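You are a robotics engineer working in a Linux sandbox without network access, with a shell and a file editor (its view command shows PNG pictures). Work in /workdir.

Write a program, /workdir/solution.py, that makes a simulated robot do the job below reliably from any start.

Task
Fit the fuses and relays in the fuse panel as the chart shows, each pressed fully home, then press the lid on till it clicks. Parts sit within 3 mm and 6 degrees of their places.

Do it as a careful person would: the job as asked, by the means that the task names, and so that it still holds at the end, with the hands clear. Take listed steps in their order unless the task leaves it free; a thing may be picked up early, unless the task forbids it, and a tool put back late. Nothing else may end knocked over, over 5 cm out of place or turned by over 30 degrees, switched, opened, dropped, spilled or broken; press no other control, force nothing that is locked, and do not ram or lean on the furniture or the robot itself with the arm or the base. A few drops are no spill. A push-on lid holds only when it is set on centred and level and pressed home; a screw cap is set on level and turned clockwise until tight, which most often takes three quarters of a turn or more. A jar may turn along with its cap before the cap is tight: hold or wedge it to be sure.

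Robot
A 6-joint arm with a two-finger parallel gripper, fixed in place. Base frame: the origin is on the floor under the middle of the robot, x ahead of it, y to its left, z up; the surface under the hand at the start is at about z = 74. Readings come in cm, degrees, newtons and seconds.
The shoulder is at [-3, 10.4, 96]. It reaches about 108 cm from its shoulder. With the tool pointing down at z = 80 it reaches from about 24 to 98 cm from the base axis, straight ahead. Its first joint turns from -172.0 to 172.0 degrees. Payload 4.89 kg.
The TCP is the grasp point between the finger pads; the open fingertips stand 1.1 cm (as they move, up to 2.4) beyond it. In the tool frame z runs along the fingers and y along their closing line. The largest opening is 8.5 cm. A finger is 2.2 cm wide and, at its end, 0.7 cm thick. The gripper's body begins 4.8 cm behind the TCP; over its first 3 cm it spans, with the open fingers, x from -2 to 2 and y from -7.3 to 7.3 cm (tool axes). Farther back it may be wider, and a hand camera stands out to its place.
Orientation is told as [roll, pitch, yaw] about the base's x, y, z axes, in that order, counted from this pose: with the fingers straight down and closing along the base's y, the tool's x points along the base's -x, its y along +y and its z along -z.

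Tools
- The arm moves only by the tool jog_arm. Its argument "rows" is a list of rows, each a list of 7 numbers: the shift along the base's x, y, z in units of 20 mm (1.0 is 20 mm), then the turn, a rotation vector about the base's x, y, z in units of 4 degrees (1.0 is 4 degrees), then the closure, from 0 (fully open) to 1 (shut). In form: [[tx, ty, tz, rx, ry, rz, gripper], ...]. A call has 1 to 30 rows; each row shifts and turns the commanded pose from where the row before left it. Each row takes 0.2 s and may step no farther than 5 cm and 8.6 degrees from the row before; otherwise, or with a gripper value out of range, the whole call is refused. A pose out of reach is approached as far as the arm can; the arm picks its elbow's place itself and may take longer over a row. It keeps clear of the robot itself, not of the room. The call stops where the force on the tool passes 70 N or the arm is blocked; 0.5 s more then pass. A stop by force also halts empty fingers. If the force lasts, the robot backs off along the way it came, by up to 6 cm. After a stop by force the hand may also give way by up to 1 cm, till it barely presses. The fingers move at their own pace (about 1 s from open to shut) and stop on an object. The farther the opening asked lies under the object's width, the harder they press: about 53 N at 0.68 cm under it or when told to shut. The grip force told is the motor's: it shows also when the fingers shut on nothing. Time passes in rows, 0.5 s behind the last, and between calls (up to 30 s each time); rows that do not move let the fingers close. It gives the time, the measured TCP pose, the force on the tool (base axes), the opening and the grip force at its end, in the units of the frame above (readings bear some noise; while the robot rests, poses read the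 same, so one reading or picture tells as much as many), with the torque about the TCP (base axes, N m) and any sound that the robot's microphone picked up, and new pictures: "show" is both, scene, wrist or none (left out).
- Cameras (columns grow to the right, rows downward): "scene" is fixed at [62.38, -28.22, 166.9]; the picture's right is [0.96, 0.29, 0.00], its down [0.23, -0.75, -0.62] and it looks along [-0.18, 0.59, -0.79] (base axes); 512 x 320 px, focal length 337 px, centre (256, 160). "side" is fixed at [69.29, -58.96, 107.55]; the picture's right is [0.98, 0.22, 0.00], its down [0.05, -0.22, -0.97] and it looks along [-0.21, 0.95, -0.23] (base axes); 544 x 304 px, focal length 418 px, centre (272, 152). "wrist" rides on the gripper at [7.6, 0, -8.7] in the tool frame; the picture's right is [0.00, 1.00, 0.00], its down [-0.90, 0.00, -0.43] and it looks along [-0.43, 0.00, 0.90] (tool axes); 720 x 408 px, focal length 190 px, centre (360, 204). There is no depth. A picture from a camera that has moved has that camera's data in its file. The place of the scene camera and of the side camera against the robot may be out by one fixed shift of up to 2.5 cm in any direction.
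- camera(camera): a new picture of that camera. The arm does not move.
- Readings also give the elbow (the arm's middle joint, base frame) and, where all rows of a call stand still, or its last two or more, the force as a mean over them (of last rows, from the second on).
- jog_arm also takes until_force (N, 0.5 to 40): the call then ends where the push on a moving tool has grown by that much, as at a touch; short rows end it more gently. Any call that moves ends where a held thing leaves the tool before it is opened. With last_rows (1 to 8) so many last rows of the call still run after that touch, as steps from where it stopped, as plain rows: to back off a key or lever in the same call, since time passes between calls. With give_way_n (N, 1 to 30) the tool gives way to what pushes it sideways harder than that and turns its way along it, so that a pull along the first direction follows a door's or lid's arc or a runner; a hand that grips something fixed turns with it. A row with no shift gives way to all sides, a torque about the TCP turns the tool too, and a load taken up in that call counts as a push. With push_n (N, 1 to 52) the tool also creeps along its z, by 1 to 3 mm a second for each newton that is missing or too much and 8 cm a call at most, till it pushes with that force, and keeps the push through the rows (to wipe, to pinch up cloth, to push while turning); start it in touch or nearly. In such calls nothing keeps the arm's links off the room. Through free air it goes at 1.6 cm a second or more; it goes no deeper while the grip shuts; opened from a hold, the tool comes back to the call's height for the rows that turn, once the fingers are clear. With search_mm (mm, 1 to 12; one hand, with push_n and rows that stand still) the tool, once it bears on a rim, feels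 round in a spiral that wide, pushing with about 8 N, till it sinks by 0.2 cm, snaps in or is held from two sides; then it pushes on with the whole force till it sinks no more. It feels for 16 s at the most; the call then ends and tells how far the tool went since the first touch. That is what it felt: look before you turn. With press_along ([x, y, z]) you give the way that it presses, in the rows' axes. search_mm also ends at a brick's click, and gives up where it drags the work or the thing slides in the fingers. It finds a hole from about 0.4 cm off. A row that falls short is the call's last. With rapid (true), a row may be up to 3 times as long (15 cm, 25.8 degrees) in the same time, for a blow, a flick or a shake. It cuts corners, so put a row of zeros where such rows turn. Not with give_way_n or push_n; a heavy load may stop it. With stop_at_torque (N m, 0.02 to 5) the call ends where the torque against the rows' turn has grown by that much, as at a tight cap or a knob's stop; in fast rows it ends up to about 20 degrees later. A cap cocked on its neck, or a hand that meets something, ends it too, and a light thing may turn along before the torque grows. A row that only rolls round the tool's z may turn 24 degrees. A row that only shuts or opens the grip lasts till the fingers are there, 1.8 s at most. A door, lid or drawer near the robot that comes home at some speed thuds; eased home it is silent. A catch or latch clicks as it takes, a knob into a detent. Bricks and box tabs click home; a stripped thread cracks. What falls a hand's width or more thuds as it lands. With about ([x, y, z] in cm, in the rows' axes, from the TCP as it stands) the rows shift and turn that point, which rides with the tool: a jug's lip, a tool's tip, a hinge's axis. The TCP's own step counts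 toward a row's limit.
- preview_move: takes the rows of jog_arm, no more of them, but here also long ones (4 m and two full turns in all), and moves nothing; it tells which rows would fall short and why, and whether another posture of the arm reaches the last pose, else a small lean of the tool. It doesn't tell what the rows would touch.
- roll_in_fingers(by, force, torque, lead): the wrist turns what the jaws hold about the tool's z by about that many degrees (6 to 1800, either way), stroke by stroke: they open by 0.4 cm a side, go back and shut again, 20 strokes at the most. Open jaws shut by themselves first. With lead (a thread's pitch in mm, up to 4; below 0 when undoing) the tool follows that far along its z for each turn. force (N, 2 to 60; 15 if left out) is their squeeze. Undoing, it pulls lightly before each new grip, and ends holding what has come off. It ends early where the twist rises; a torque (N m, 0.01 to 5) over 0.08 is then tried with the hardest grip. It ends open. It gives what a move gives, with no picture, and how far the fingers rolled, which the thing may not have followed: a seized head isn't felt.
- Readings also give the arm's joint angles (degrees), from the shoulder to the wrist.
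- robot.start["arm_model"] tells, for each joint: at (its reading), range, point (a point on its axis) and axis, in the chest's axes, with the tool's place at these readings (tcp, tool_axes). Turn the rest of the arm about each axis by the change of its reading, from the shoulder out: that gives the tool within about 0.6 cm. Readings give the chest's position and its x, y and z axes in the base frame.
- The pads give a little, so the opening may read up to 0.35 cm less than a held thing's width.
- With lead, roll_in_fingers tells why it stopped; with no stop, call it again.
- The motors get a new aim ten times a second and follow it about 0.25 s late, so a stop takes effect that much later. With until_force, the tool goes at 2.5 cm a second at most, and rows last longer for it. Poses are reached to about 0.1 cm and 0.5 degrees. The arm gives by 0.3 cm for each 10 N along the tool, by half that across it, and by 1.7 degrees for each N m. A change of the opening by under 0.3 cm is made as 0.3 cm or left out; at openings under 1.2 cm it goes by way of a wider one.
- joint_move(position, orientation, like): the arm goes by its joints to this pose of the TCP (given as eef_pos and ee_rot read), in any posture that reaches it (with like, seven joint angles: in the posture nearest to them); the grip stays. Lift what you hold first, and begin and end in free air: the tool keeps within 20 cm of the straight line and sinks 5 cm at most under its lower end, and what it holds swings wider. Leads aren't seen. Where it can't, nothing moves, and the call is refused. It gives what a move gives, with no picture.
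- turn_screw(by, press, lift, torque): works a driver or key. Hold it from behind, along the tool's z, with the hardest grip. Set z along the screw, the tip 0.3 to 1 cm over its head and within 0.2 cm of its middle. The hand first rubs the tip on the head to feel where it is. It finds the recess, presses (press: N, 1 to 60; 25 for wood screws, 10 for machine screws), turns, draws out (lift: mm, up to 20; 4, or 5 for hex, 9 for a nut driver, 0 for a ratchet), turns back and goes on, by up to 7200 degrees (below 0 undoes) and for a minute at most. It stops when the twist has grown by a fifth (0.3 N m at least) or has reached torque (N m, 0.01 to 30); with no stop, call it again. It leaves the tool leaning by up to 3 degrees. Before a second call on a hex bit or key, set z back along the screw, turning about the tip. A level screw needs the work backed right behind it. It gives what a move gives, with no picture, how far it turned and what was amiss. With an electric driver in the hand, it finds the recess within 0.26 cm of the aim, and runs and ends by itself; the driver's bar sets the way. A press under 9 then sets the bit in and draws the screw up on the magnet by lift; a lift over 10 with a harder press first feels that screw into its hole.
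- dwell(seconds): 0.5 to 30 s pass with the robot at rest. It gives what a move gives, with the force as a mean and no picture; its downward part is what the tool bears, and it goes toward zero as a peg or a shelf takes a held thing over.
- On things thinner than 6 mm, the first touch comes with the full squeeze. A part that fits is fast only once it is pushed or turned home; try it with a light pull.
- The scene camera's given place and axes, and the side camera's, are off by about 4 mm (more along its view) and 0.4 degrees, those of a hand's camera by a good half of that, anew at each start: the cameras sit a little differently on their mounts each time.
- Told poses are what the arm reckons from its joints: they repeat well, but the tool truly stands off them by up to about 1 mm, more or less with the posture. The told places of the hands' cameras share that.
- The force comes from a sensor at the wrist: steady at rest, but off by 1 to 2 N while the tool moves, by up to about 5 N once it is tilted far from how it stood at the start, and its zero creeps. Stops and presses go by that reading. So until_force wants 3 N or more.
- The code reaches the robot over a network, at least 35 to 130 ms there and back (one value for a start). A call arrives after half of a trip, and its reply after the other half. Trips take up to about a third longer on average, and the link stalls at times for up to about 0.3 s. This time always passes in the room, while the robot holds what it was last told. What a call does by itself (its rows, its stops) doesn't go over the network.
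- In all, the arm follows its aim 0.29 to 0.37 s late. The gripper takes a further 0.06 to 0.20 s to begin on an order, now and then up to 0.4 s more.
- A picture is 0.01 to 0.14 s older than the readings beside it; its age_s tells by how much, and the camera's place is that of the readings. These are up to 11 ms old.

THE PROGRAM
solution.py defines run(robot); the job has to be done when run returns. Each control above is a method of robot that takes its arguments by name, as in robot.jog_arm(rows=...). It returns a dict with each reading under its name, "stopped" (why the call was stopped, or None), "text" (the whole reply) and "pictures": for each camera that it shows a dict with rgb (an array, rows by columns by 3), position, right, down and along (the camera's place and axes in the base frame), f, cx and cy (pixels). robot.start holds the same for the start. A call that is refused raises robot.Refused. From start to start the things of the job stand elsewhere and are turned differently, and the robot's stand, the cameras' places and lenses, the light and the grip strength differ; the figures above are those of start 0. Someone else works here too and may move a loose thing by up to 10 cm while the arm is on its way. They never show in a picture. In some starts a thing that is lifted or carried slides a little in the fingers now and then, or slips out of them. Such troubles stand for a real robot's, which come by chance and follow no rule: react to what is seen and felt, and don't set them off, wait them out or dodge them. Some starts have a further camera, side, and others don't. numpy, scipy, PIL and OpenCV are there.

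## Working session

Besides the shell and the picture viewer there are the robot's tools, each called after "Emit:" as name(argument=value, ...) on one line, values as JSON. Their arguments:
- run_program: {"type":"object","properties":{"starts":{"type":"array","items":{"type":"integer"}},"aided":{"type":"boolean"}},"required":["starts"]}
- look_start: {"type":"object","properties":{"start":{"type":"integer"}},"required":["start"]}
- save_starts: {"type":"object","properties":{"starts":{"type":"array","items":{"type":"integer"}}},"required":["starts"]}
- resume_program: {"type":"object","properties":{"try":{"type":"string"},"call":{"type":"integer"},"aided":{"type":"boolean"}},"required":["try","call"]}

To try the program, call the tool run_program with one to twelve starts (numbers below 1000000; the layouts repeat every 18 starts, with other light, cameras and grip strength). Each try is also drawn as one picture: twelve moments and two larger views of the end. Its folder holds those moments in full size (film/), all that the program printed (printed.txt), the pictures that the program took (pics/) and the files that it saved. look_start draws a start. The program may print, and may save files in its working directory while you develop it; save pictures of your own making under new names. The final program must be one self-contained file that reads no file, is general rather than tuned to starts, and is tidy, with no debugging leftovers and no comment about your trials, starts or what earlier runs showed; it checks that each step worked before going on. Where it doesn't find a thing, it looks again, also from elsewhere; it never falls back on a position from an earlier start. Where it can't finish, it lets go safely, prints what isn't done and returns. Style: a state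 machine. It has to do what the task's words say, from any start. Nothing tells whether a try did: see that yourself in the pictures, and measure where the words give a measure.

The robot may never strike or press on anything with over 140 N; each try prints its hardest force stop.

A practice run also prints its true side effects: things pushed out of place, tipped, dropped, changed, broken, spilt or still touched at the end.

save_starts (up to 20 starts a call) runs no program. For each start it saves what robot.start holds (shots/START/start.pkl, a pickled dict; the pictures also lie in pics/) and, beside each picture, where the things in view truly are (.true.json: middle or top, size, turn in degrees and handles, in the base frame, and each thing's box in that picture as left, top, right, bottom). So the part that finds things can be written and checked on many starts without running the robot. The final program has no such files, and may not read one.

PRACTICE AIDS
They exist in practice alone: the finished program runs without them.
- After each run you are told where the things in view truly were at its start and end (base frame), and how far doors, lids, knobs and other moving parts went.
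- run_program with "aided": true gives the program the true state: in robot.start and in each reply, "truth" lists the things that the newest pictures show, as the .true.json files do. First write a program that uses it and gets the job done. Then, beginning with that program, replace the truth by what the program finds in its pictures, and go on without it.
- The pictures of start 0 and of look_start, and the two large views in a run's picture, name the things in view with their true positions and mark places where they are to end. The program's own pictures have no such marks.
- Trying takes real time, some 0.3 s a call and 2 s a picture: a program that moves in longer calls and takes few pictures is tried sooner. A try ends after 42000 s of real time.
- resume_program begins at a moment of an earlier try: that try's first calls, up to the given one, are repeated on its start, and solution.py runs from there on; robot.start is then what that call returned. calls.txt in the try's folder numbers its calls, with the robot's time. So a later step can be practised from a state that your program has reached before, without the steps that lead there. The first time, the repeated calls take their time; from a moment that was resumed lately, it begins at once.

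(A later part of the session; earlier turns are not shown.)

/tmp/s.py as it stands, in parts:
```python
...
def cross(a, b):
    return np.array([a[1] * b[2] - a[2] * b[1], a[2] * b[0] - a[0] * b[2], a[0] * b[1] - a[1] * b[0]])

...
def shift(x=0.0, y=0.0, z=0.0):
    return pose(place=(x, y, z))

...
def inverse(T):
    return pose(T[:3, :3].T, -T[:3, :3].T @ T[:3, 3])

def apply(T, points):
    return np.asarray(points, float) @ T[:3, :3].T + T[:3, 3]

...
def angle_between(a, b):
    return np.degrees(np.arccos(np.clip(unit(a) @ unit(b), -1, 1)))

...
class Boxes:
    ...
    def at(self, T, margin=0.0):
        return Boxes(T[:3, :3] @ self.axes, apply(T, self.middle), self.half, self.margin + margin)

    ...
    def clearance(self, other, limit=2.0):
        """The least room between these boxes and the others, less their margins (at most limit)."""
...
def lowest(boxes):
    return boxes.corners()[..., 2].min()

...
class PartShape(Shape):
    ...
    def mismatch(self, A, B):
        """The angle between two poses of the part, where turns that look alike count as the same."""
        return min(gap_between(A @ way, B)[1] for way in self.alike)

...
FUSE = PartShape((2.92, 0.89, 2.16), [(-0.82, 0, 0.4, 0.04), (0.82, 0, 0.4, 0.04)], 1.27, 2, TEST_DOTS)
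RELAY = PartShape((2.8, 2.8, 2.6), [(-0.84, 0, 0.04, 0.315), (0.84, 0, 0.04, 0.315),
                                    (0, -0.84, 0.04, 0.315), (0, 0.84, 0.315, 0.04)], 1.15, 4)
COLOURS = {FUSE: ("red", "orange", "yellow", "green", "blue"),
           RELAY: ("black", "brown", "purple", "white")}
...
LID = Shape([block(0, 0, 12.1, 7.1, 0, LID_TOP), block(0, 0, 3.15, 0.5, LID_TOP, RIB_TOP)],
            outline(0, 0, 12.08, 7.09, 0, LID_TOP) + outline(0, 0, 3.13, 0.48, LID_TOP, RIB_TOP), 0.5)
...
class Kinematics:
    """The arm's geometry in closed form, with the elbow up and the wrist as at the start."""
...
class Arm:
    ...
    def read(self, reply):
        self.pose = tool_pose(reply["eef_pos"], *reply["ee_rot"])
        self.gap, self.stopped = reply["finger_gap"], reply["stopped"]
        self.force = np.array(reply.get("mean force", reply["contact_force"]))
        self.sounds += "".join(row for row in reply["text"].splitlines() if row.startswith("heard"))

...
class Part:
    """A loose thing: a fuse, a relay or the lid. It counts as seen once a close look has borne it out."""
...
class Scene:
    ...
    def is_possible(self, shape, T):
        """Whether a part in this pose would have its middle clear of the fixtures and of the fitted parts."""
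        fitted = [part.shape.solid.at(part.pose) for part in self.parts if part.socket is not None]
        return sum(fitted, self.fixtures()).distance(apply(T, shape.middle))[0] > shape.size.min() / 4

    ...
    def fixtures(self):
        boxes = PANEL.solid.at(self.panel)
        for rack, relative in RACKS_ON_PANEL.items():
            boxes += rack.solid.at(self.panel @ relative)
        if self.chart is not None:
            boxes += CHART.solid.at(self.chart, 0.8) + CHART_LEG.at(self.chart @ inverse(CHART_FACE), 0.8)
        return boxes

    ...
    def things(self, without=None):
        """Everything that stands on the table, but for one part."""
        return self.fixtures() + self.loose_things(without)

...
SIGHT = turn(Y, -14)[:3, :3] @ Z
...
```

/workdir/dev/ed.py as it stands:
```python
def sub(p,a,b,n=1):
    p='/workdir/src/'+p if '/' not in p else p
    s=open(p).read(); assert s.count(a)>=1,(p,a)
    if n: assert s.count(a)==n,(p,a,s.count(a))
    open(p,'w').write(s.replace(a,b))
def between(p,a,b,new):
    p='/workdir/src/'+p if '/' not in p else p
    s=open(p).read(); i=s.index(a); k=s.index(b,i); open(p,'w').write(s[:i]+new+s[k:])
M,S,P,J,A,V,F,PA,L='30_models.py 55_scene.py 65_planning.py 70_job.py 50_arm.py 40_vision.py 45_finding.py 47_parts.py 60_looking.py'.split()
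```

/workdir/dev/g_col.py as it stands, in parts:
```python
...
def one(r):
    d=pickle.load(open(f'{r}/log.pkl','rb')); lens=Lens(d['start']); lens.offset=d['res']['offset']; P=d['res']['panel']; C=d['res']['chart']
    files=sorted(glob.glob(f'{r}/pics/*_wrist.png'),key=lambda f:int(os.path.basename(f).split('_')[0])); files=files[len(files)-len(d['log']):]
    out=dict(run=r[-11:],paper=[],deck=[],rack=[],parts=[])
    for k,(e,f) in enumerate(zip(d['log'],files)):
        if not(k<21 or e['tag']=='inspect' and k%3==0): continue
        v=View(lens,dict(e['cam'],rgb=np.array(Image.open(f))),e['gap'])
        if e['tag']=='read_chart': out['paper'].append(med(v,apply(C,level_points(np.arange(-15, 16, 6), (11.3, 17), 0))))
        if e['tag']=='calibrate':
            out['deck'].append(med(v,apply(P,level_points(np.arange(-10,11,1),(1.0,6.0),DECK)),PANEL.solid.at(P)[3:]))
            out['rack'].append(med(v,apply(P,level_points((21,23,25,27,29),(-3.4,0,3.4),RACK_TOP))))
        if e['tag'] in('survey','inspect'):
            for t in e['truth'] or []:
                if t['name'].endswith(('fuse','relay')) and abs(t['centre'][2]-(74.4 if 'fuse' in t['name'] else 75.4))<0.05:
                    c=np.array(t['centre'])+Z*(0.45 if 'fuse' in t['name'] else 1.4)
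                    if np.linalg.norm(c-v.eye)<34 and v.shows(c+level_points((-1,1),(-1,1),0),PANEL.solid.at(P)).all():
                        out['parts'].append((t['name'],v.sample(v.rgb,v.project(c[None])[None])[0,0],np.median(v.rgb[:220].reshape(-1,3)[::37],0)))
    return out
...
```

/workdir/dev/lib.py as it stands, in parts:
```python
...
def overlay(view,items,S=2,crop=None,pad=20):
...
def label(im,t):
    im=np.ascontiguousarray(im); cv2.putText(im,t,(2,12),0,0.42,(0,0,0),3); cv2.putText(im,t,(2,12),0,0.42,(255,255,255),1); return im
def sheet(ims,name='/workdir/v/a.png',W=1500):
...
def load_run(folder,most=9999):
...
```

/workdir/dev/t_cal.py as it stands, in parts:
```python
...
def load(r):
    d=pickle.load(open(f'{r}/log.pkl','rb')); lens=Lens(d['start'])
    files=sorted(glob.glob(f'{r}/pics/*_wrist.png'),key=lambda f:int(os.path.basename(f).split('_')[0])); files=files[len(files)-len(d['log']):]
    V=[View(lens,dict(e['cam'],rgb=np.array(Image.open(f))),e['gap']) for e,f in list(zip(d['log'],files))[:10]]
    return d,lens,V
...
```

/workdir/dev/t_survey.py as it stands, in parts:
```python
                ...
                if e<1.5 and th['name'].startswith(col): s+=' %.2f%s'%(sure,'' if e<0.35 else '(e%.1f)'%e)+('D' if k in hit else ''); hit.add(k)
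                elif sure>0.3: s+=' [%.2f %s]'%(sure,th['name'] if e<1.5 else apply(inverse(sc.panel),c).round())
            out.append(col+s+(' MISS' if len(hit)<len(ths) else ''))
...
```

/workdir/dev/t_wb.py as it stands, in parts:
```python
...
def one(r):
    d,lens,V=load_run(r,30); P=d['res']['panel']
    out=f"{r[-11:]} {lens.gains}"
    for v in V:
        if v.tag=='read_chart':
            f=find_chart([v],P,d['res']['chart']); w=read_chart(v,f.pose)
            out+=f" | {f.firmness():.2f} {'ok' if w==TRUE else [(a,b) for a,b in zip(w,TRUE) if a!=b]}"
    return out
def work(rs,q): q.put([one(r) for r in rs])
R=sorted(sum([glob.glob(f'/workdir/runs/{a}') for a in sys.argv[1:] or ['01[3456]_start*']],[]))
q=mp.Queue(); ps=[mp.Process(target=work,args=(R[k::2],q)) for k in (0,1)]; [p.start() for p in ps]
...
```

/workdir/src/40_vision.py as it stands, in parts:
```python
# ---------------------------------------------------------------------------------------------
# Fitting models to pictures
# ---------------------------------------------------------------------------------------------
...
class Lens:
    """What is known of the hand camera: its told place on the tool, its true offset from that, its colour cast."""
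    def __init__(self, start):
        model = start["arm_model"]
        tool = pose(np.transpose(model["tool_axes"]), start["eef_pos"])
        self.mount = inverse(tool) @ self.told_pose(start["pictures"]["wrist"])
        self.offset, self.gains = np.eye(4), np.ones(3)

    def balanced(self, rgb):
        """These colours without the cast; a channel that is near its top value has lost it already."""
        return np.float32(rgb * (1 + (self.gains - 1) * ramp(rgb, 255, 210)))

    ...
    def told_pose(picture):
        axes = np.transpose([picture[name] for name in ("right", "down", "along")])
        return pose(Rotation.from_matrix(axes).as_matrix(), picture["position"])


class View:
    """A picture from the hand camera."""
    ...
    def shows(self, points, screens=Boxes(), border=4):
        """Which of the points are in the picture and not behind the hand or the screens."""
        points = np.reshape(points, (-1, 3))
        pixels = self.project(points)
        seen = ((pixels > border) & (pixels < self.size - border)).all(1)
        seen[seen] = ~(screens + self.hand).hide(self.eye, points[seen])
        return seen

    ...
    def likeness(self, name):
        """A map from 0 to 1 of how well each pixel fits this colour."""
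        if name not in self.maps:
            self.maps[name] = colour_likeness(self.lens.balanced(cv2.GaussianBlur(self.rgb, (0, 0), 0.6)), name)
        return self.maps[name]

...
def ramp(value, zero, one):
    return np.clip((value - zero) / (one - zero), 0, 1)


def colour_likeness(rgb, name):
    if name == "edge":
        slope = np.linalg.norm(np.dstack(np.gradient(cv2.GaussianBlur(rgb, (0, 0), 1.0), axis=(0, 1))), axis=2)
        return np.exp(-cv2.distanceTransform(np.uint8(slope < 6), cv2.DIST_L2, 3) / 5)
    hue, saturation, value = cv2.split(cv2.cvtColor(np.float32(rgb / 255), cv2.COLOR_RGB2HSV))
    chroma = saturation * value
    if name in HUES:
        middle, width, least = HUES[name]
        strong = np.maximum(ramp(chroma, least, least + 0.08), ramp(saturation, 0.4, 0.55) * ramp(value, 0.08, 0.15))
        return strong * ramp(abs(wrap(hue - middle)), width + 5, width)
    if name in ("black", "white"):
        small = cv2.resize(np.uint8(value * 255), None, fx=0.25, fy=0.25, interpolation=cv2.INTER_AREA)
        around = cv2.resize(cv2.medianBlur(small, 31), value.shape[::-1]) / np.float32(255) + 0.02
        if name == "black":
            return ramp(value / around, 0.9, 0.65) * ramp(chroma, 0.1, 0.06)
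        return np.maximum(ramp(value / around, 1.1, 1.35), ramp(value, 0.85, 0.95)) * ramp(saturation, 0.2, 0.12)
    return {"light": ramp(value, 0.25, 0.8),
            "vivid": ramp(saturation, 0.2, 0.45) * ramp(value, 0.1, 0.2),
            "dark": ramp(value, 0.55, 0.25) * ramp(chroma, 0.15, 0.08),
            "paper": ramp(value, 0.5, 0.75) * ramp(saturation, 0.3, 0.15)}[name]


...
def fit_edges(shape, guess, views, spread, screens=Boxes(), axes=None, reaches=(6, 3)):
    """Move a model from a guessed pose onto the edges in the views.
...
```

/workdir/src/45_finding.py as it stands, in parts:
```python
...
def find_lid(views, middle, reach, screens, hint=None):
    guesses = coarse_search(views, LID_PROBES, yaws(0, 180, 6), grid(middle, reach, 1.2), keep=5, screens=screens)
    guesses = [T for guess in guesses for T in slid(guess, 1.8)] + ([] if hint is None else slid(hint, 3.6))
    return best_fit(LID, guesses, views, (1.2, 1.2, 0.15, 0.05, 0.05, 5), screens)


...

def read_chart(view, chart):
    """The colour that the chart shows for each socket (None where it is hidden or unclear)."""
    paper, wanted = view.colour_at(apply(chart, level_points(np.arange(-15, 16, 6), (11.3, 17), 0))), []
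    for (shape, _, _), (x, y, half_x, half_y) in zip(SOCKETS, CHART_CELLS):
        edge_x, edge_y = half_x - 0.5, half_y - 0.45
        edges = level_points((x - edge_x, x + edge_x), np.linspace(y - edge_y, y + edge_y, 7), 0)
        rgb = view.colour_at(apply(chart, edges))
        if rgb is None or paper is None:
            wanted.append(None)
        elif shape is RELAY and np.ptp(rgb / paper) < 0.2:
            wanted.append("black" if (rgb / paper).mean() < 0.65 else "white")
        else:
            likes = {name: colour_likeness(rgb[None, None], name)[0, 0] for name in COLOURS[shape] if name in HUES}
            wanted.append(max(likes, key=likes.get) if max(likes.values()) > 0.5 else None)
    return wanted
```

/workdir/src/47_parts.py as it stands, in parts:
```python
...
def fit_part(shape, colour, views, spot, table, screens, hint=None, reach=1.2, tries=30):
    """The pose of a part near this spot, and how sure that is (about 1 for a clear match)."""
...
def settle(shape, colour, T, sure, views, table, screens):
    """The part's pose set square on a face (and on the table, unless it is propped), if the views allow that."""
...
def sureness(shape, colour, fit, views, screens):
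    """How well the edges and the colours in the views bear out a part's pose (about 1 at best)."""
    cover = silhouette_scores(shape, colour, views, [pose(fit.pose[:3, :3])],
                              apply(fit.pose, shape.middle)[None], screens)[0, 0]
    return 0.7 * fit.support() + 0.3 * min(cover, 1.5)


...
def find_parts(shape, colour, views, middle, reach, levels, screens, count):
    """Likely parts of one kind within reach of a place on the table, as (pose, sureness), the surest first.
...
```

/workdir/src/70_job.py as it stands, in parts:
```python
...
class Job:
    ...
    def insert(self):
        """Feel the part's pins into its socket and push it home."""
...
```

```bash
cd /workdir/dev && cat > t_sv.py <<'E'
from lib import *
import multiprocessing as mp
cv2.setNumThreads(1)
COLS=sys.argv[2].split(',') if len(sys.argv)>2 else sum(COLOURS.values(),())
def one(r):
    d,lens,V=load_run(r,45); sc=Scene(); sc.panel,sc.chart=d['res']['panel'],d['res']['chart']; sc.table=sc.panel[2,3]
    k=[v.tag for v in V].index('inspect'); vs=[v for v in V[:k] if v.tag!='read_chart'][-18:]
    truth=[]
    for v in vs[::-1]:
        for t in v.truth or []:
            if 'centre' in t and t['name'].endswith(('fuse','relay')) and all(np.linalg.norm(np.subtract(t['centre'],u['centre']))>.5 for u in truth): truth.append(t)
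    lid=find_lid(vs[-8:],sc.panel[:3,3],50,sc.fixtures()); sc.lid=Part(LID,'black',lid.pose)
    out=[];S=[]
    for sh in (FUSE,RELAY):
        for col in COLOURS[sh]:
            if col not in COLS: continue
            ths=[t for t in truth if t['name'].startswith(col)]; hit=set(); s=''
            for T,sure in find_parts(sh,col,vs,sc.panel[:3,3],70,(0,),sc.things(),len(ths)):
                if not sc.is_possible(sh,T): continue
                c=apply(T,(0,0,(sh.size[2]-sh.pin_length)/2)); e=[np.linalg.norm(c-t['centre']) for t in ths]; k=int(np.argmin(e))
                if e[k]<1.5:
                    if k not in hit: S.append((col,1,sure)); s+=' %.2f'%sure if sure<.65 else ''
                    hit.add(k)
                else:
                    S.append((col,0,sure))
                    if sure>0.35: s+=' [%.2f %s]'%(sure,apply(inverse(sc.panel),c).round()[:2].astype(int))
            if len(hit)<len(ths): s+=' MISS'
            if s: out.append(col+s)
    return f"{r[-11:]} "+' | '.join(out),S
def work(rs,q): q.put([one(r) for r in rs])
R=sorted(sum([glob.glob(f'/workdir/runs/{a}') for a in sys.argv[1].split(',')],[]))
q=mp.Queue(); ps=[mp.Process(target=work,args=(R[k::2],q)) for k in (0,1)]; [p.start() for p in ps]
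O=sorted(q.get()+q.get()); print('\n'.join(o for o,_ in O)); S=sum((s for _,s in O),[])
for col in COLS: print(col,'true',np.percentile([s for c,t,s in S if c==col and t],(0,10,50)),'false',np.percentile([s for c,t,s in S if c==col and not t] or [0],(50,90,100)))
E
time OMP_NUM_THREADS=1 python3 t_sv.py '01[56]_start*'
```

```text
Still running in the background as job /tmp/bash_jobs.1000/9a9c6cdbf9c4 (pid 7518).Process Process-2:
Traceback (most recent call last):
  File "/workdir/dev/t_sv.py", line 30, in work
    def work(rs,q): q.put([one(r) for r in rs])
                           ~~~^^^
  File "/workdir/dev/t_sv.py", line 7, in one
    k=[v.tag for v in V].index('inspect'); vs=[v for v in V[:k] if v.tag!='read_chart'][-18:]
ValueError: 'inspect' is not in list
```

```bash
kill -- -$(cat /tmp/bash_jobs.1000/9a9c6cdbf9c4/pid); cd /workdir/dev && python3 - <<'E'
s=open('t_sv.py').read()
s=s.replace("k=[v.tag for v in V].index('inspect');","k=([v.tag for v in V]+['inspect']).index('inspect');\n    if not any(v.tag=='survey' for v in V): return r,[]\n   ")
s=s.replace("def work(rs,q): q.put([one(r) for r in rs])","def safe(r):\n    try: return one(r)\n    except Exception as e: return r+repr(e),[]\ndef work(rs,q): q.put([safe(r) for r in rs])")
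open('t_sv.py','w').write(s)
E
time OMP_NUM_THREADS=1 python3 t_sv.py '016_start*'
```

```text
016_start19 orange [0.52 [-10 -20]] | blue [0.54 [  8 -48]] | black [0.51 [-53 -26]] | white [0.51 [  1 -41]]
016_start22 orange [0.60 [ -5 -19]] | white [0.48 [ -3 -35]] [0.42 [-19  38]]
016_start24 orange [0.62 [ -9 -15]] [0.60 [-27 -43]] | blue [0.47 [ -9 -53]] | black [0.50 [-19  -8]] [0.35 [-54 -26]] MISS | white [0.55 [-29 -40]] [0.52 [-27 -37]]
016_start25 orange [0.57 [-22   5]] | black [0.37 [-54 -25]] | white [0.49 [-11 -36]] [0.44 [ 40 -59]]
016_start27 orange [0.53 [-46   6]] [0.38 [-26 -46]] | white [0.47 [-12 -36]]
016_start28 red [0.50 [26 45]] | orange [0.59 [-24 -14]] | blue [0.41 [33 44]] | black [0.49 [-37  -1]] [0.44 [-53 -26]] | white [0.61 [ -4 -52]] [0.60 [ -4 -53]] [0.44 [  0 -42]]
016_start30 orange [0.57 [ -8 -23]] | blue [0.43 [  7 -48]] | black MISS | white [0.44 [ -3 -46]] [0.41 [-28 -38]]
016_start32 red 0.65 | orange [0.60 [-46  -9]] | blue [0.45 [ -9 -50]] [0.41 [ -1 -58]] | black [0.41 [-53 -26]] | brown 0.58
016_start37 orange [0.54 [-10 -20]] | blue [0.36 [  8 -42]] | black [0.48 [-53 -26]] | white [0.46 [ 15 -49]] [0.36 [  2 -39]]
016_start39 red [0.42 [27 44]] | orange [0.58 [-27 -10]] | black [0.40 [-22  26]] | white [0.62 [ -5 -53]] [0.58 [ -3 -49]] [0.41 [-50  37]]
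016_start44 orange [0.61 [ -1 -15]] | blue [0.38 [33 55]] | white [0.47 [ 16 -62]] [0.37 [-13 -40]] [0.36 [-33 -40]]
016_start62 orange [0.62 [ -1 -15]] | blue [0.37 [31 44]] | black [0.39 [-53 -26]] | white [0.64 [-11 -39]] [0.56 [  1 -45]] [0.55 [ -2 -50]]
red true [0.65 0.79 0.88] false [0.46 0.49 0.5 ]
orange true [0.77 0.81 0.86] false [0.57 0.62 0.62]
yellow true [0.79 0.81 0.87] false [0.07 0.07 0.07]
green true [0.74 0.78 0.85] false [0. 0. 0.]
blue true [0.79 0.81 0.86] false [0.23 0.41 0.54]
black true [0.72 0.78 0.88] false [0.25 0.42 0.51]
brown true [0.58 0.71 0.77] false [0.23 0.29 0.31]
purple true [0.74 0.78 0.84] false [0. 0. 0.]
white true [0.66 0.68 0.78] false [0.36 0.57 0.64]
real	2m12.340s
user	4m20.938s
sys	0m1.105s
```

```bash
cd /workdir/dev && cat > /tmp/w2.py <<'E'
import sys; sys.path.insert(0,'/workdir/dev')
from lib import *
A=[]
for r in sorted(glob.glob('/workdir/runs/01[3456]_start*')):
    d=pickle.load(open(r+'/log.pkl','rb')); P=d['res']['panel']; base=Kinematics(d['start']).base
    for e in d['log'][:20]:
        if e['tag'] in('survey','calibrate'):
            for t in e['truth'] or []:
                if 'centre' in t and t['name'].endswith(('fuse','relay')): A.append(np.r_[apply(inverse(P),t['centre'])[:2],np.linalg.norm((t['centre']-base)[:2]),apply(inverse(P),base)[:2]])
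A=np.array(A); print(A.min(0),A.max(0))
ims=[]
for r in ('016_start24','016_start30','016_start32','016_start39'):
    d,lens,V=load_run('/workdir/runs/'+r,22); P=d['res']['panel']
    t=[t for v in V for t in v.truth or [] if t['name']=='black relay'][0]; c=np.array(t['centre']); print(r,apply(inverse(P),c))
    sc=Scene(); sc.panel=P; sc.chart=d['res']['chart']
    vs=sorted([v for v in V if v.shows(c+Z*1.4,sc.fixtures()).all()],key=lambda v:np.linalg.norm(v.eye-c))[:4]
    for v in vs:
        raw=v.rgb; v.likeness('black'); v.rgb=np.clip(lens.balanced(raw),0,255); ims.append(label(overlay(v,[],2,c,45),r[-2:]+' %.0f'%np.linalg.norm(v.eye-c)))
        v.rgb=np.dstack([v.likeness('black')*255]*3); ims.append(overlay(v,[],2,c,45))
sheet(ims,W=1460)
E
OMP_NUM_THREADS=1 python3 /tmp/w2.py
```

```text
[-49.14 -25.06  34.68 -25.34 -71.37] [ 43.61  20.48 105.05  -3.42 -56.19]
016_start24 [-20.4   -9.47   1.26]
016_start30 [-14.47 -10.34   1.39]
016_start32 [-12.27 -21.73   1.42]
016_start39 [-5.04 13.69  1.32]
```

View /workdir/v/a.png

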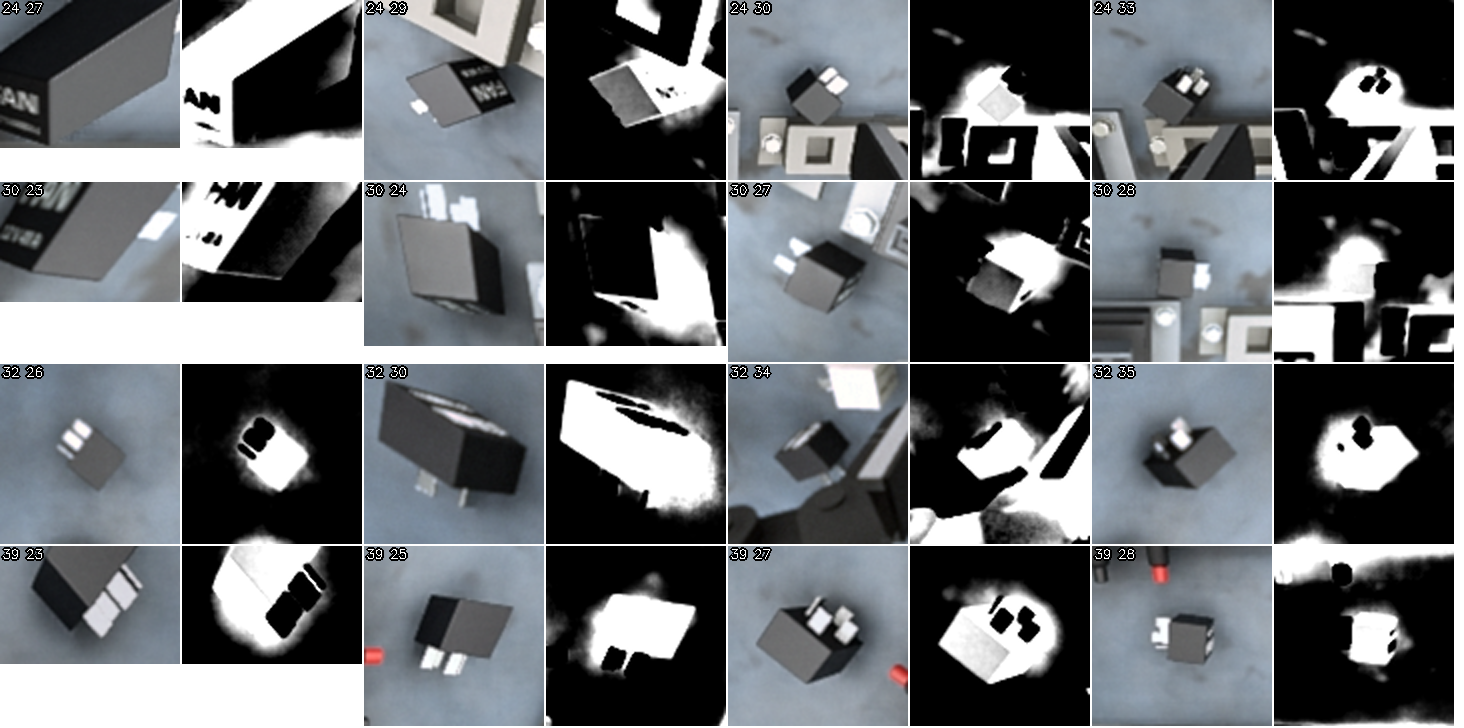

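```bash
cd /workdir/dev && cat > g_close.py <<'E'
# close views of each part, with its true place -> close.pkl
from lib import *
cv2.setNumThreads(1)
View.__getstate__ = lambda v: dict(vars(v), rgb=v.rgb.astype(np.uint8), maps={})
out=[]
for r in sorted(glob.glob('/workdir/runs/01[3456]_start*')):
    d=pickle.load(open(f'{r}/log.pkl','rb')); _,lens,_=load_run(r,20)
    files=sorted(glob.glob(f'{r}/pics/*_wrist.png'),key=lambda f:int(os.path.basename(f).split('_')[0])); files=files[len(files)-len(d['log']):]
    L=d['log']; seen={}
    for k in range(len(L)-1):
        if L[k]['tag']=='inspect'==L[k+1]['tag']:
            ts=[]
            for e in L[k:k+2]:
                c=e['cam']; T=Lens.told_pose(c)@inverse(lens.mount); ray=T[:3,:3]@SIGHT
                cand=[(np.linalg.norm(np.cross(t['centre']-np.array(c['position']),ray)),t) for t in e['truth'] or [] if 'centre' in t and t['name'].endswith('relay')]
                cand=[x for x in cand if x[0]<1.8]; ts.append(min(cand,key=lambda x:x[0])[1] if cand else None)
            if None in ts or ts[0]['name']!=ts[1]['name'] or np.linalg.norm(np.subtract(ts[0]['centre'],ts[1]['centre']))>.05: continue
            t=ts[0]; key=t['name']
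            if key not in('black relay','white relay') or any(np.linalg.norm(np.subtract(t['centre'],c))<.3 for c in seen.get(key,[])): continue
            seen.setdefault(key,[]).append(t['centre'])
            out.append(dict(run=r[-11:],t=t,panel=d['res']['panel'],chart=d['res']['chart'],start=dict(arm_model=d['start']['arm_model'],eef_pos=d['start']['eef_pos'],pictures=dict(wrist={a:b for a,b in d['start']['pictures']['wrist'].items() if a!='rgb'})),offset=lens.offset,gains=lens.gains,views=[(L[j]['cam'],files[j],L[j]['gap']) for j in (k,k+1)]))
pickle.dump(out,open('close.pkl','wb')); print(len(out))
E
cat > t_close.py <<'E'
from lib import *
import multiprocessing as mp
cv2.setNumThreads(1)
D=[c for c in pickle.load(open('close.pkl','rb')) if c['t']['name'].startswith(sys.argv[1])]
def one(c):
    lens=Lens(c['start']); lens.offset,lens.gains=c['offset'],c['gains']
    vs=[View(lens,dict(cam,rgb=np.array(Image.open(f))),g) for cam,f,g in c['views']]
    sc=Scene(); sc.panel,sc.chart=c['panel'],c['chart']; t=c['t']; col=t['name'].split()[0]
    T,s=fit_part(RELAY,col,vs,np.array(t['centre'])+(.3,-.3,.2),sc.panel[2,3],sc.fixtures())
    p=apply(T,(0,0,(2.6-1.15)/2)); e=np.linalg.norm(p-t['centre']); tilt=angle_between(T[:3,2],Z)
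    ims=[]
    if e>.25 or s<.6:
        for v in vs:
            m=v.likeness(col); ims.append(label(overlay(v,[(RELAY,T,(255,0,255))],2,p,42),c['run'][-2:]+' %.2f e%.1f'%(s,e))); v.rgb=np.dstack([m*255]*3); ims.append(overlay(v,[],2,p,42))
    return c['run'],e,s,tilt,t['tilt'],ims
def work(rs,q): q.put([one(r) for r in rs])
q=mp.Queue(); ps=[mp.Process(target=work,args=(D[k::2],q)) for k in (0,1)]; [p.start() for p in ps]
O=q.get()+q.get()
for o in O:
    if o[-1]: print(o[0],np.array(o[1:5]))
print(len(O),'sure',np.percentile([o[2] for o in O],(0,5,25,50)),'err',np.percentile([o[1] for o in O],(50,90,100)))
ims=sum((o[-1] for o in O),[])
if ims: sheet(ims[:64],W=1400)
E
export OMP_NUM_THREADS=1; time python3 g_close.py; time python3 t_close.py black
```

```text
178
014_start11 [ 0.46  0.74 90.   90.  ]
014_start11 [ 0.78  0.58  0.   90.  ]
014_start12 [ 0.92  0.45 90.    0.  ]
014_start18 [ 0.73  0.41 90.    0.  ]
/014_start4 [ 0.77  0.45 90.    0.  ]
016_start22 [ 0.57  0.42 90.    0.  ]
016_start27 [ 0.66  0.38 90.    0.  ]
016_start28 [ 0.61  0.48 90.    0.  ]
016_start39 [  0.2    0.45 180.     0.  ]
016_start62 [  0.58   0.49 180.     0.  ]
014_start10 [ 1.03  0.44 90.    0.  ]
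014_start11 [ 0.43  0.88 90.   90.  ]
014_start11 [ 0.94  0.46 90.    0.  ]
014_start14 [ 0.64  0.41 90.    0.  ]
/014_start6 [ 1.21  0.48 90.    0.  ]
/014_start7 [  0.21   0.41 180.     0.  ]
/014_start9 [ 0.4   0.51 90.    0.  ]
015_start16 [ 0.56  0.42 90.    0.  ]
015_start20 [ 1.03  0.46 90.    0.  ]
015_start21 [ 0.61  0.44 90.    0.  ]
015_start29 [ 0.64  0.45 90.    0.  ]
015_start36 [ 0.55  0.38 90.    0.  ]
016_start24 [ 0.4   0.44 90.    0.  ]
016_start25 [ 0.67  0.54 76.92  0.  ]
016_start30 [  0.46   0.41 180.     0.  ]
016_start37 [  0.51   0.41 180.     0.  ]
016_start39 [  0.58   0.47 180.     0.  ]
016_start44 [ 0.76  0.38 90.    0.  ]
93 sure [0.38 0.41 0.51 0.83] err [0.12 0.67 1.21]
real	0m11.553s
user	0m10.940s
sys	0m0.504s

real	0m35.444s
user	1m4.764s
sys	0m0.514s
```

View /workdir/v/a.png

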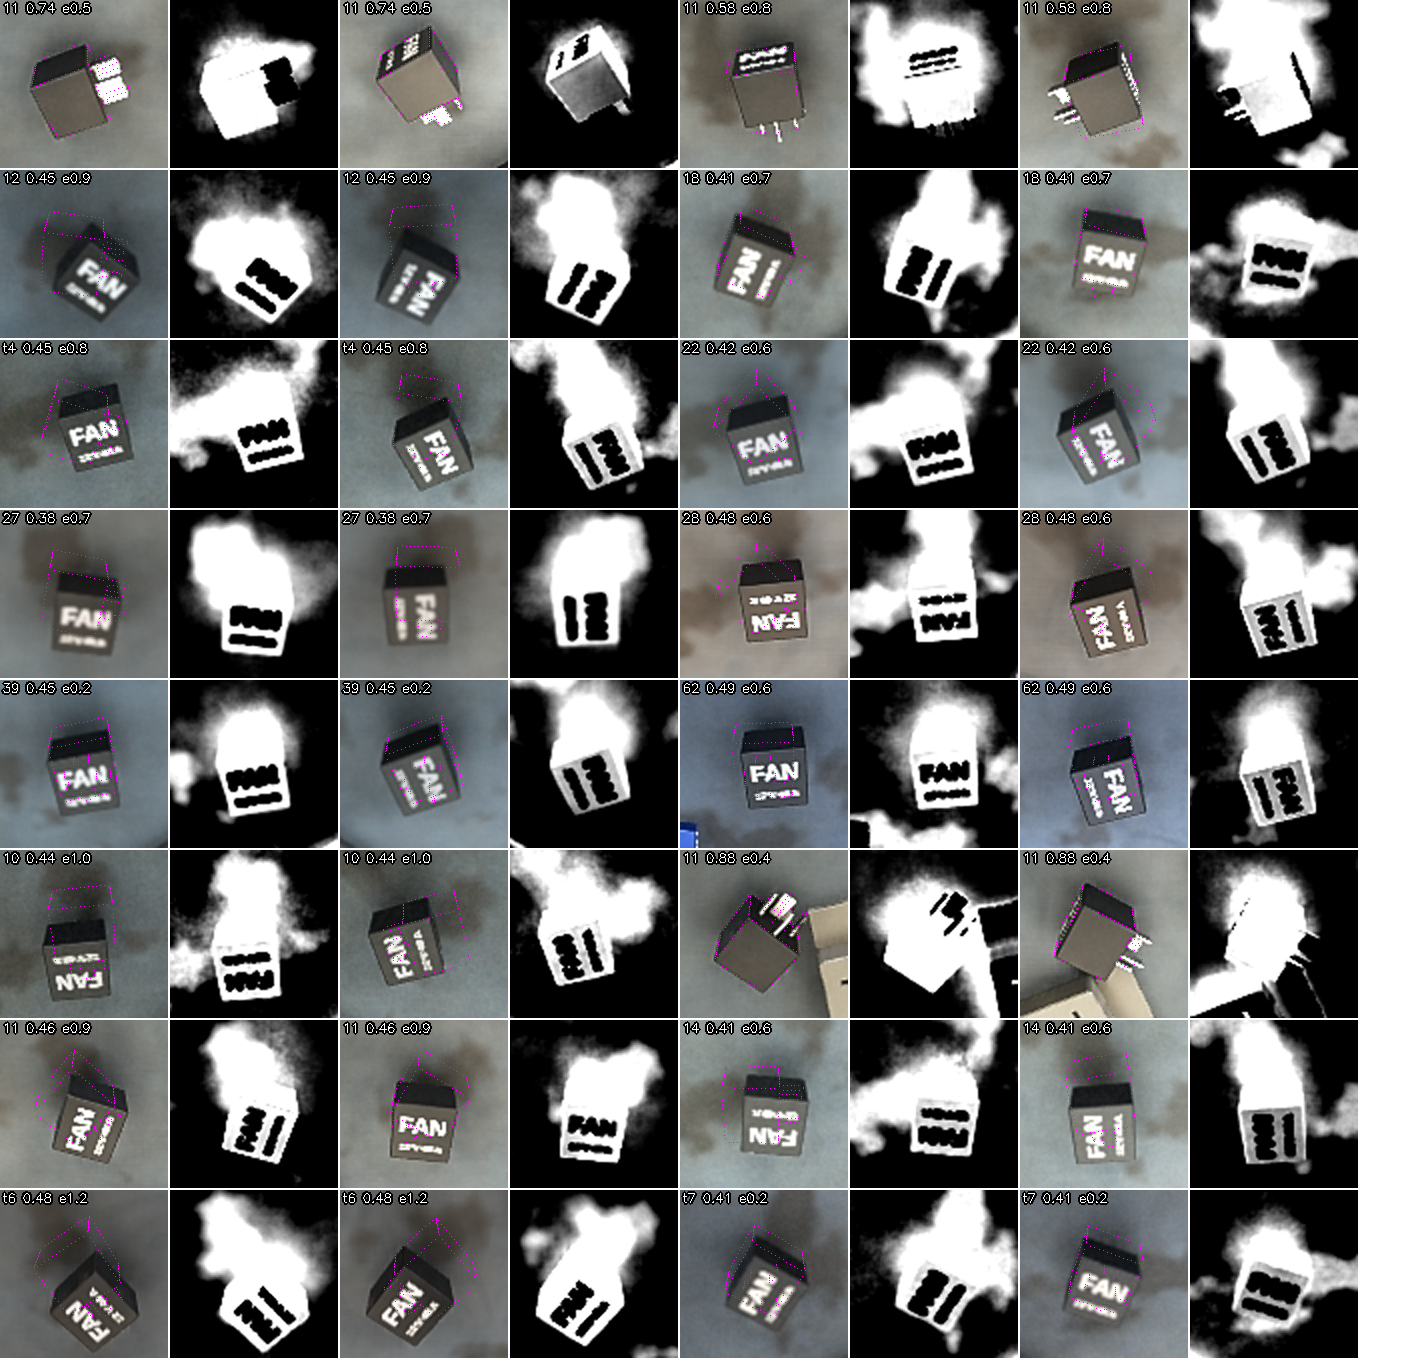

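```bash
cd /workdir && grep -n "balanced\|gains" src/*.py
```

```text
src/40_vision.py:18:        self.offset, self.gains = np.eye(4), np.ones(3)
src/40_vision.py:20:    def balanced(self, rgb):
src/40_vision.py:22:        return np.float32(rgb * (1 + (self.gains - 1) * ramp(rgb, 255, 210)))
src/40_vision.py:79:            return self.lens.balanced(np.median(self.sample(self.rgb, self.project(points[shown])[None])[0], 0))
src/40_vision.py:98:            self.maps[name] = colour_likeness(self.lens.balanced(cv2.GaussianBlur(self.rgb, (0, 0), 0.6)), name)
src/45_finding.py:101:    lens.gains = np.ones(3)
src/45_finding.py:106:        lens.gains = 1 / np.median(greys, 0)
src/47_parts.py:149:    tint = cv2.GaussianBlur(np.float32(view.lens.balanced(view.rgb) @ unit(hue - hue.mean())), (0, 0), 0.6)
```

```bash
cd /workdir/dev && python3 - <<'E'
from ed import *
between(V,'''    if name in ("black", "white"):''','''    return {"light"''','''    if name == "white":
        return np.maximum(ramp(standing_out(value), 1.1, 1.35), ramp(value, 0.85, 0.95)) * ramp(saturation, 0.2, 0.12)
    if name == "black":
        brightness = standing_out(value)
        shaded = np.maximum(ramp(brightness, 0.5, 0.35), 0.5 * ramp(brightness, 0.9, 0.65)) * ramp(chroma, 0.1, 0.06)
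        shining = ramp(standing_out(saturation), 0.55, 0.3) * ramp(brightness, 1.35, 1.15)
        black = np.float32(np.maximum(shaded, shining))
        return np.maximum(black, 0.8 * cv2.morphologyEx(black, cv2.MORPH_CLOSE, np.ones((11, 11), np.uint8)))
''')
sub(V,'''def colour_likeness(rgb, name):
''','''def standing_out(channel):
    """Each pixel's value over the middling value round it."""
    small = cv2.resize(np.uint8(channel * 255), None, fx=0.25, fy=0.25, interpolation=cv2.INTER_AREA)
    return channel / (cv2.resize(cv2.medianBlur(small, 31), channel.shape[::-1]) / np.float32(255) + 0.02)


def colour_likeness(rgb, name):
    """How well each pixel fits a colour. A black face that catches the light is as bright as the table, but greyer."""
''')
E
export OMP_NUM_THREADS=1; time python3 t_close.py black
```

```text
014_start11 [ 0.46  0.86 90.   90.  ]
014_start11 [ 0.75  0.62  0.   90.  ]
014_start15 [ 0.86  0.69 71.63  0.  ]
015_start20 [  0.65   0.82 180.    90.  ]
016_start28 [  1.09   0.88 178.52   0.  ]
014_start10 [  1.07   0.89 178.42   0.  ]
014_start11 [ 0.43  0.87 90.   90.  ]
014_start11 [0.47 0.85 0.   0.  ]
/014_start9 [  1.2    0.92 179.63   0.  ]
015_start29 [  1.06   0.91 179.54   0.  ]
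93 sure [0.62 0.87 0.92 0.96] err [0.09 0.39 1.2 ]
real	0m16.072s
user	0m29.959s
sys	0m0.730s
```

View /workdir/v/a.png

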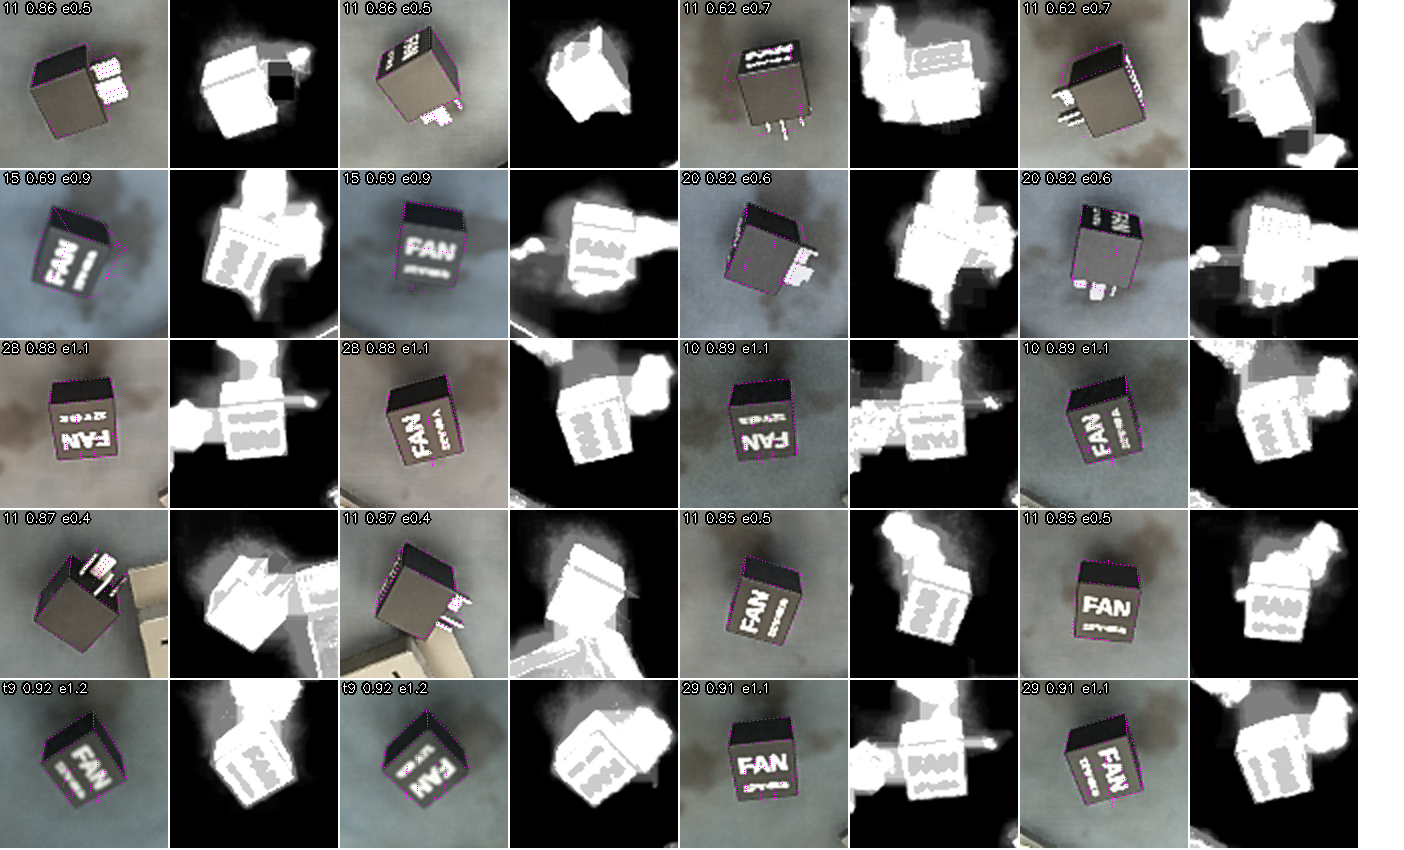

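```bash
cd /workdir/dev && python3 - <<'E'
from ed import *
between(PA,'''    guesses, best = [], (None, -np.inf)
''','''def settle(''','''
    def fitted(guess, spread):
        fit = fit_edges(shape, guess, views, spread, screens, reaches=(5, 3))
        solid = shape.solid.at(fit.pose)
        hanging = max(0, min(lowest(solid) - table, solid.clearance(screens)) - 0.4)
        return fit.pose, sureness(shape, colour, fit, views, screens) - 0.3 * hanging

    guesses = []
    best = (None, -np.inf) if hint is None else fitted(hint, (0.3, 0.3, 0.2, 3, 3, 5))
    for k in np.argsort(-scores.max(1)):
        T = shift(*places[scores[k].argmax()]) @ turns[k] @ shift(*-shape.middle)
        if all(shape.mismatch(T, other) > 20 for other in guesses):
            guesses.append(T)
            best = max(best, fitted(T, (0.4, 0.4, 0.3, 10, 10, 10)), key=lambda pair: pair[1])
            if len(guesses) >= (5 if best[1] > 0.88 else tries):
                break
    return settle(shape, colour, *best, views, table, screens)


''')
E
export OMP_NUM_THREADS=1; python3 t_close.py black; python3 t_close.py white
```

```text
014_start11 [ 0.46  0.86 90.   90.  ]
014_start11 [ 0.75  0.62  0.   90.  ]
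014_start15 [ 0.86  0.69 71.63  0.  ]
014_start11 [ 0.43  0.87 90.   90.  ]
014_start11 [0.47 0.85 0.   0.  ]
93 sure [0.62 0.87 0.93 0.97] err [0.09 0.18 0.86]
/013_start2 [ 0.26  0.84 27.66 34.  ]
85 sure [0.78 0.81 0.85 0.89] err [0.09 0.15 0.26]
```

View /workdir/v/a.png

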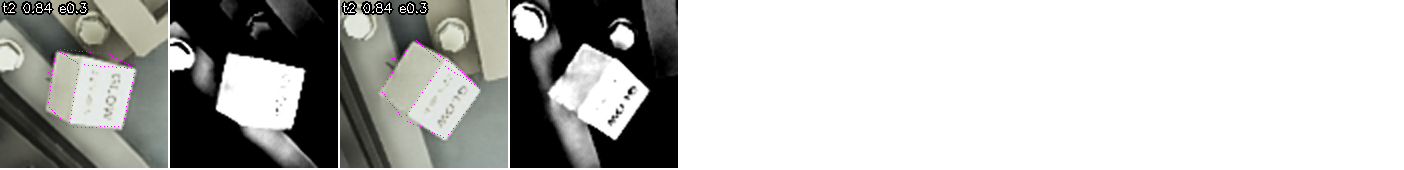

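```bash
cd /workdir/dev && export OMP_NUM_THREADS=1; python3 t_sv.py '01[56]_start*' black; grep -n -B4 "blocked" ../runs/016_start32/trace.txt | cut -c1-220 | tail -70
```

```text
/workdir/runs/015_start44
015_start13 black [0.51 [-53 -26]] [0.38 [ 20 -17]]
015_start16 black [0.50 [-53 -26]]
015_start17 black [0.52 [-53 -26]]
015_start19 black [0.49 [-53 -26]]
015_start20 black [0.47 [-53 -26]]
015_start21 black [0.49 [-53 -26]]
015_start23 black [0.47 [-53 -26]]
015_start26 black [0.51 [-52 -26]] [0.41 [-33 -14]] [0.39 [-18 -38]]
015_start29 black [0.48 [-53 -26]]
015_start31 black [0.54 [-53 -26]] [0.38 [-32 -14]]
015_start36 black [0.49 [-53 -26]]
016_start19 black [0.49 [-53 -26]]
016_start22 black [0.40 [-53 -26]]
016_start24 
016_start25 black [0.50 [-53 -26]]
016_start27 
016_start28 black [0.48 [-53 -26]] [0.37 [ 20 -17]]
016_start30 black [0.46 [-53 -26]]
016_start32 black [0.46 [-53 -26]]
016_start37 black [0.50 [-53 -26]]
016_start39 
016_start44 
016_start62 black [0.47 [-53 -25]]
black true [0.8  0.85 0.93] false [0.25 0.49 0.54]
76-136 pic 41 t 378.5 stand yellow fuse set 0 mv 2
77-    hold [-0.16 -0.01  0.2 ] [-0.    0.03  0.  ] 0.59 2.87
78-    line up [-0.02 -0.07  0.08] 0.81
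79-      call 139 stopped in row 3: the held thing left the tool; the commanded pose is now the measured one [-1.01 -0.5  -1.9 ]
80:    blocked: stopped in row 3: the held thing left the tool; the commanded pose is now the measured one 
--
133-      call 222 stopped in row 8: touch [-0.9  0.  -0.3]
134-    rack touch [-0.03  0.03  0.86]
135-      call 223 the tool went since the first touch: [0.27, 0.43, -1.07] | stopped in row 3: it sank and bears again, or is held from two sides; the commanded pose is now the measured one [-0.03  0.99  4.82]
136-    rack [-0.07  0.5  -0.26] [-0.03  0.99  4.82]
137:    blocked: the fingers lost their hold 
--
249-    hold [-0.81  0.   -0.82] [-0.  0.  0.] 0.37 2.87
250-393 pic 112 t 1029.1 lay red fuse set 2 mv 2
251-    hold [-0.78  0.01 -0.84] [ 0.  0. -0.] 0.37 2.87
252-      call 397 stopped in row 6: touch [ 1.7 -1.4 -0.1]
253:    blocked: the place is not free 
--
335-509 pic 137 t 1301.7 search black relay set 1 mv 0
336-    search 0.53 [-16.27 -44.79   1.42]
337-515 pic 140 t 1315.1 choose
338-515 pic 140 t 1315.1 inspect black relay set 2 mv 0
339:    blocked: no place to look from 
--
572-      call 883 out of reach, approached as far as the arm can: row 8 (row 8: the arm would meet the robot's body; short by 1.2 cm and 8.0 degrees) [ 2.4 -0.2  0.8]
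573-      call 884 out of reach, approached as far as the arm can: row 3 (row 3: the arm would meet the robot's body; short by 1.2 cm and 7.0 degrees) [ 2.7 -0.2  0.7]
574-      call 885 out of reach, approached as far as the arm can: row 3 (row 3: the arm would meet the robot's body; short by 1.3 cm and 7.0 degrees) [ 2.4 -0.1  0.7]
575-      call 886 out of reach, approached as far as the arm can: row 3 (row 3: the arm would meet the robot's body; short by 1.3 cm and 6.0 degrees) [2.3 0.1 0.9]
576:    blocked: no place to look from 
--
582-      call 893 out of reach, approached as far as the arm can: row 3 (row 3: the arm would meet the robot's body; short by 1.2 cm and 7.0 degrees) [1.8 0.3 0.8]
583-      call 894 out of reach, approached as far as the arm can: row 3 (row 3: the arm would meet the robot's body; short by 1.2 cm and 7.0 degrees) [2.  0.3 0.4]
584-      call 895 out of reach, approached as far as the arm can: row 3 (row 3: the arm would meet the robot's body; short by 1.3 cm and 7.0 degrees) [2.1 0.1 0.7]
585-      call 896 out of reach, approached as far as the arm can: row 3 (row 3: the arm would meet the robot's body; short by 1.6 cm and 6.0 degrees) [2.  0.6 0.6]
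586:    blocked: no place to look from 
--
592-      call 899 out of reach, approached as far as the arm can: row 3 (row 3: the arm would meet the robot's body; short by 1.2 cm and 7.0 degrees) [2.  0.3 0.4]
593-      call 900 out of reach, approached as far as the arm can: row 3 (row 3: the arm would meet the robot's body; short by 1.2 cm and 7.0 degrees) [1.7 0.2 0.4]
594-      call 903 out of reach, approached as far as the arm can: row 3 (row 3: the arm would meet the robot's body; short by 1.3 cm and 7.0 degrees) [2.  0.3 0.5]
595-      call 906 out of reach, approached as far as the arm can: row 3 (row 3: the arm would meet the robot's body; short by 1.4 cm and 5.0 degrees) [ 2.1 -0.1  0.4]
596:    blocked: no place to look from 
--
633-    key 1
634-    grasp insert 1 2.09 1.76 0.0
635-968 pic 263 t 2442.3 insert blue fuse set 4 mv 7
636-      call 969 stopped in row 18: the held thing left the tool; the commanded pose is now the measured one [ 0.4  0.3 -1. ]
637:    blocked: stopped in row 18: the held thing left the tool; the commanded pose is now the measured one 
--
763-    refit 2 0.74 0.88 [-5.62 11.76  0.44] [ 0.99 -0.13 -0.  ]
764-    grasp lay 0 4.12 0.77 0.0
765-1153 pic 317 t 2923.5 lay green fuse set 0 mv 1
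766-      call 1154 stopped in row 11: the held thing left the tool; the commanded pose is now the measured one [ 0.7  1.2 -0.9]
767:    blocked: stopped in row 11: the held thing left the tool; the commanded pose is now the measured one 
```

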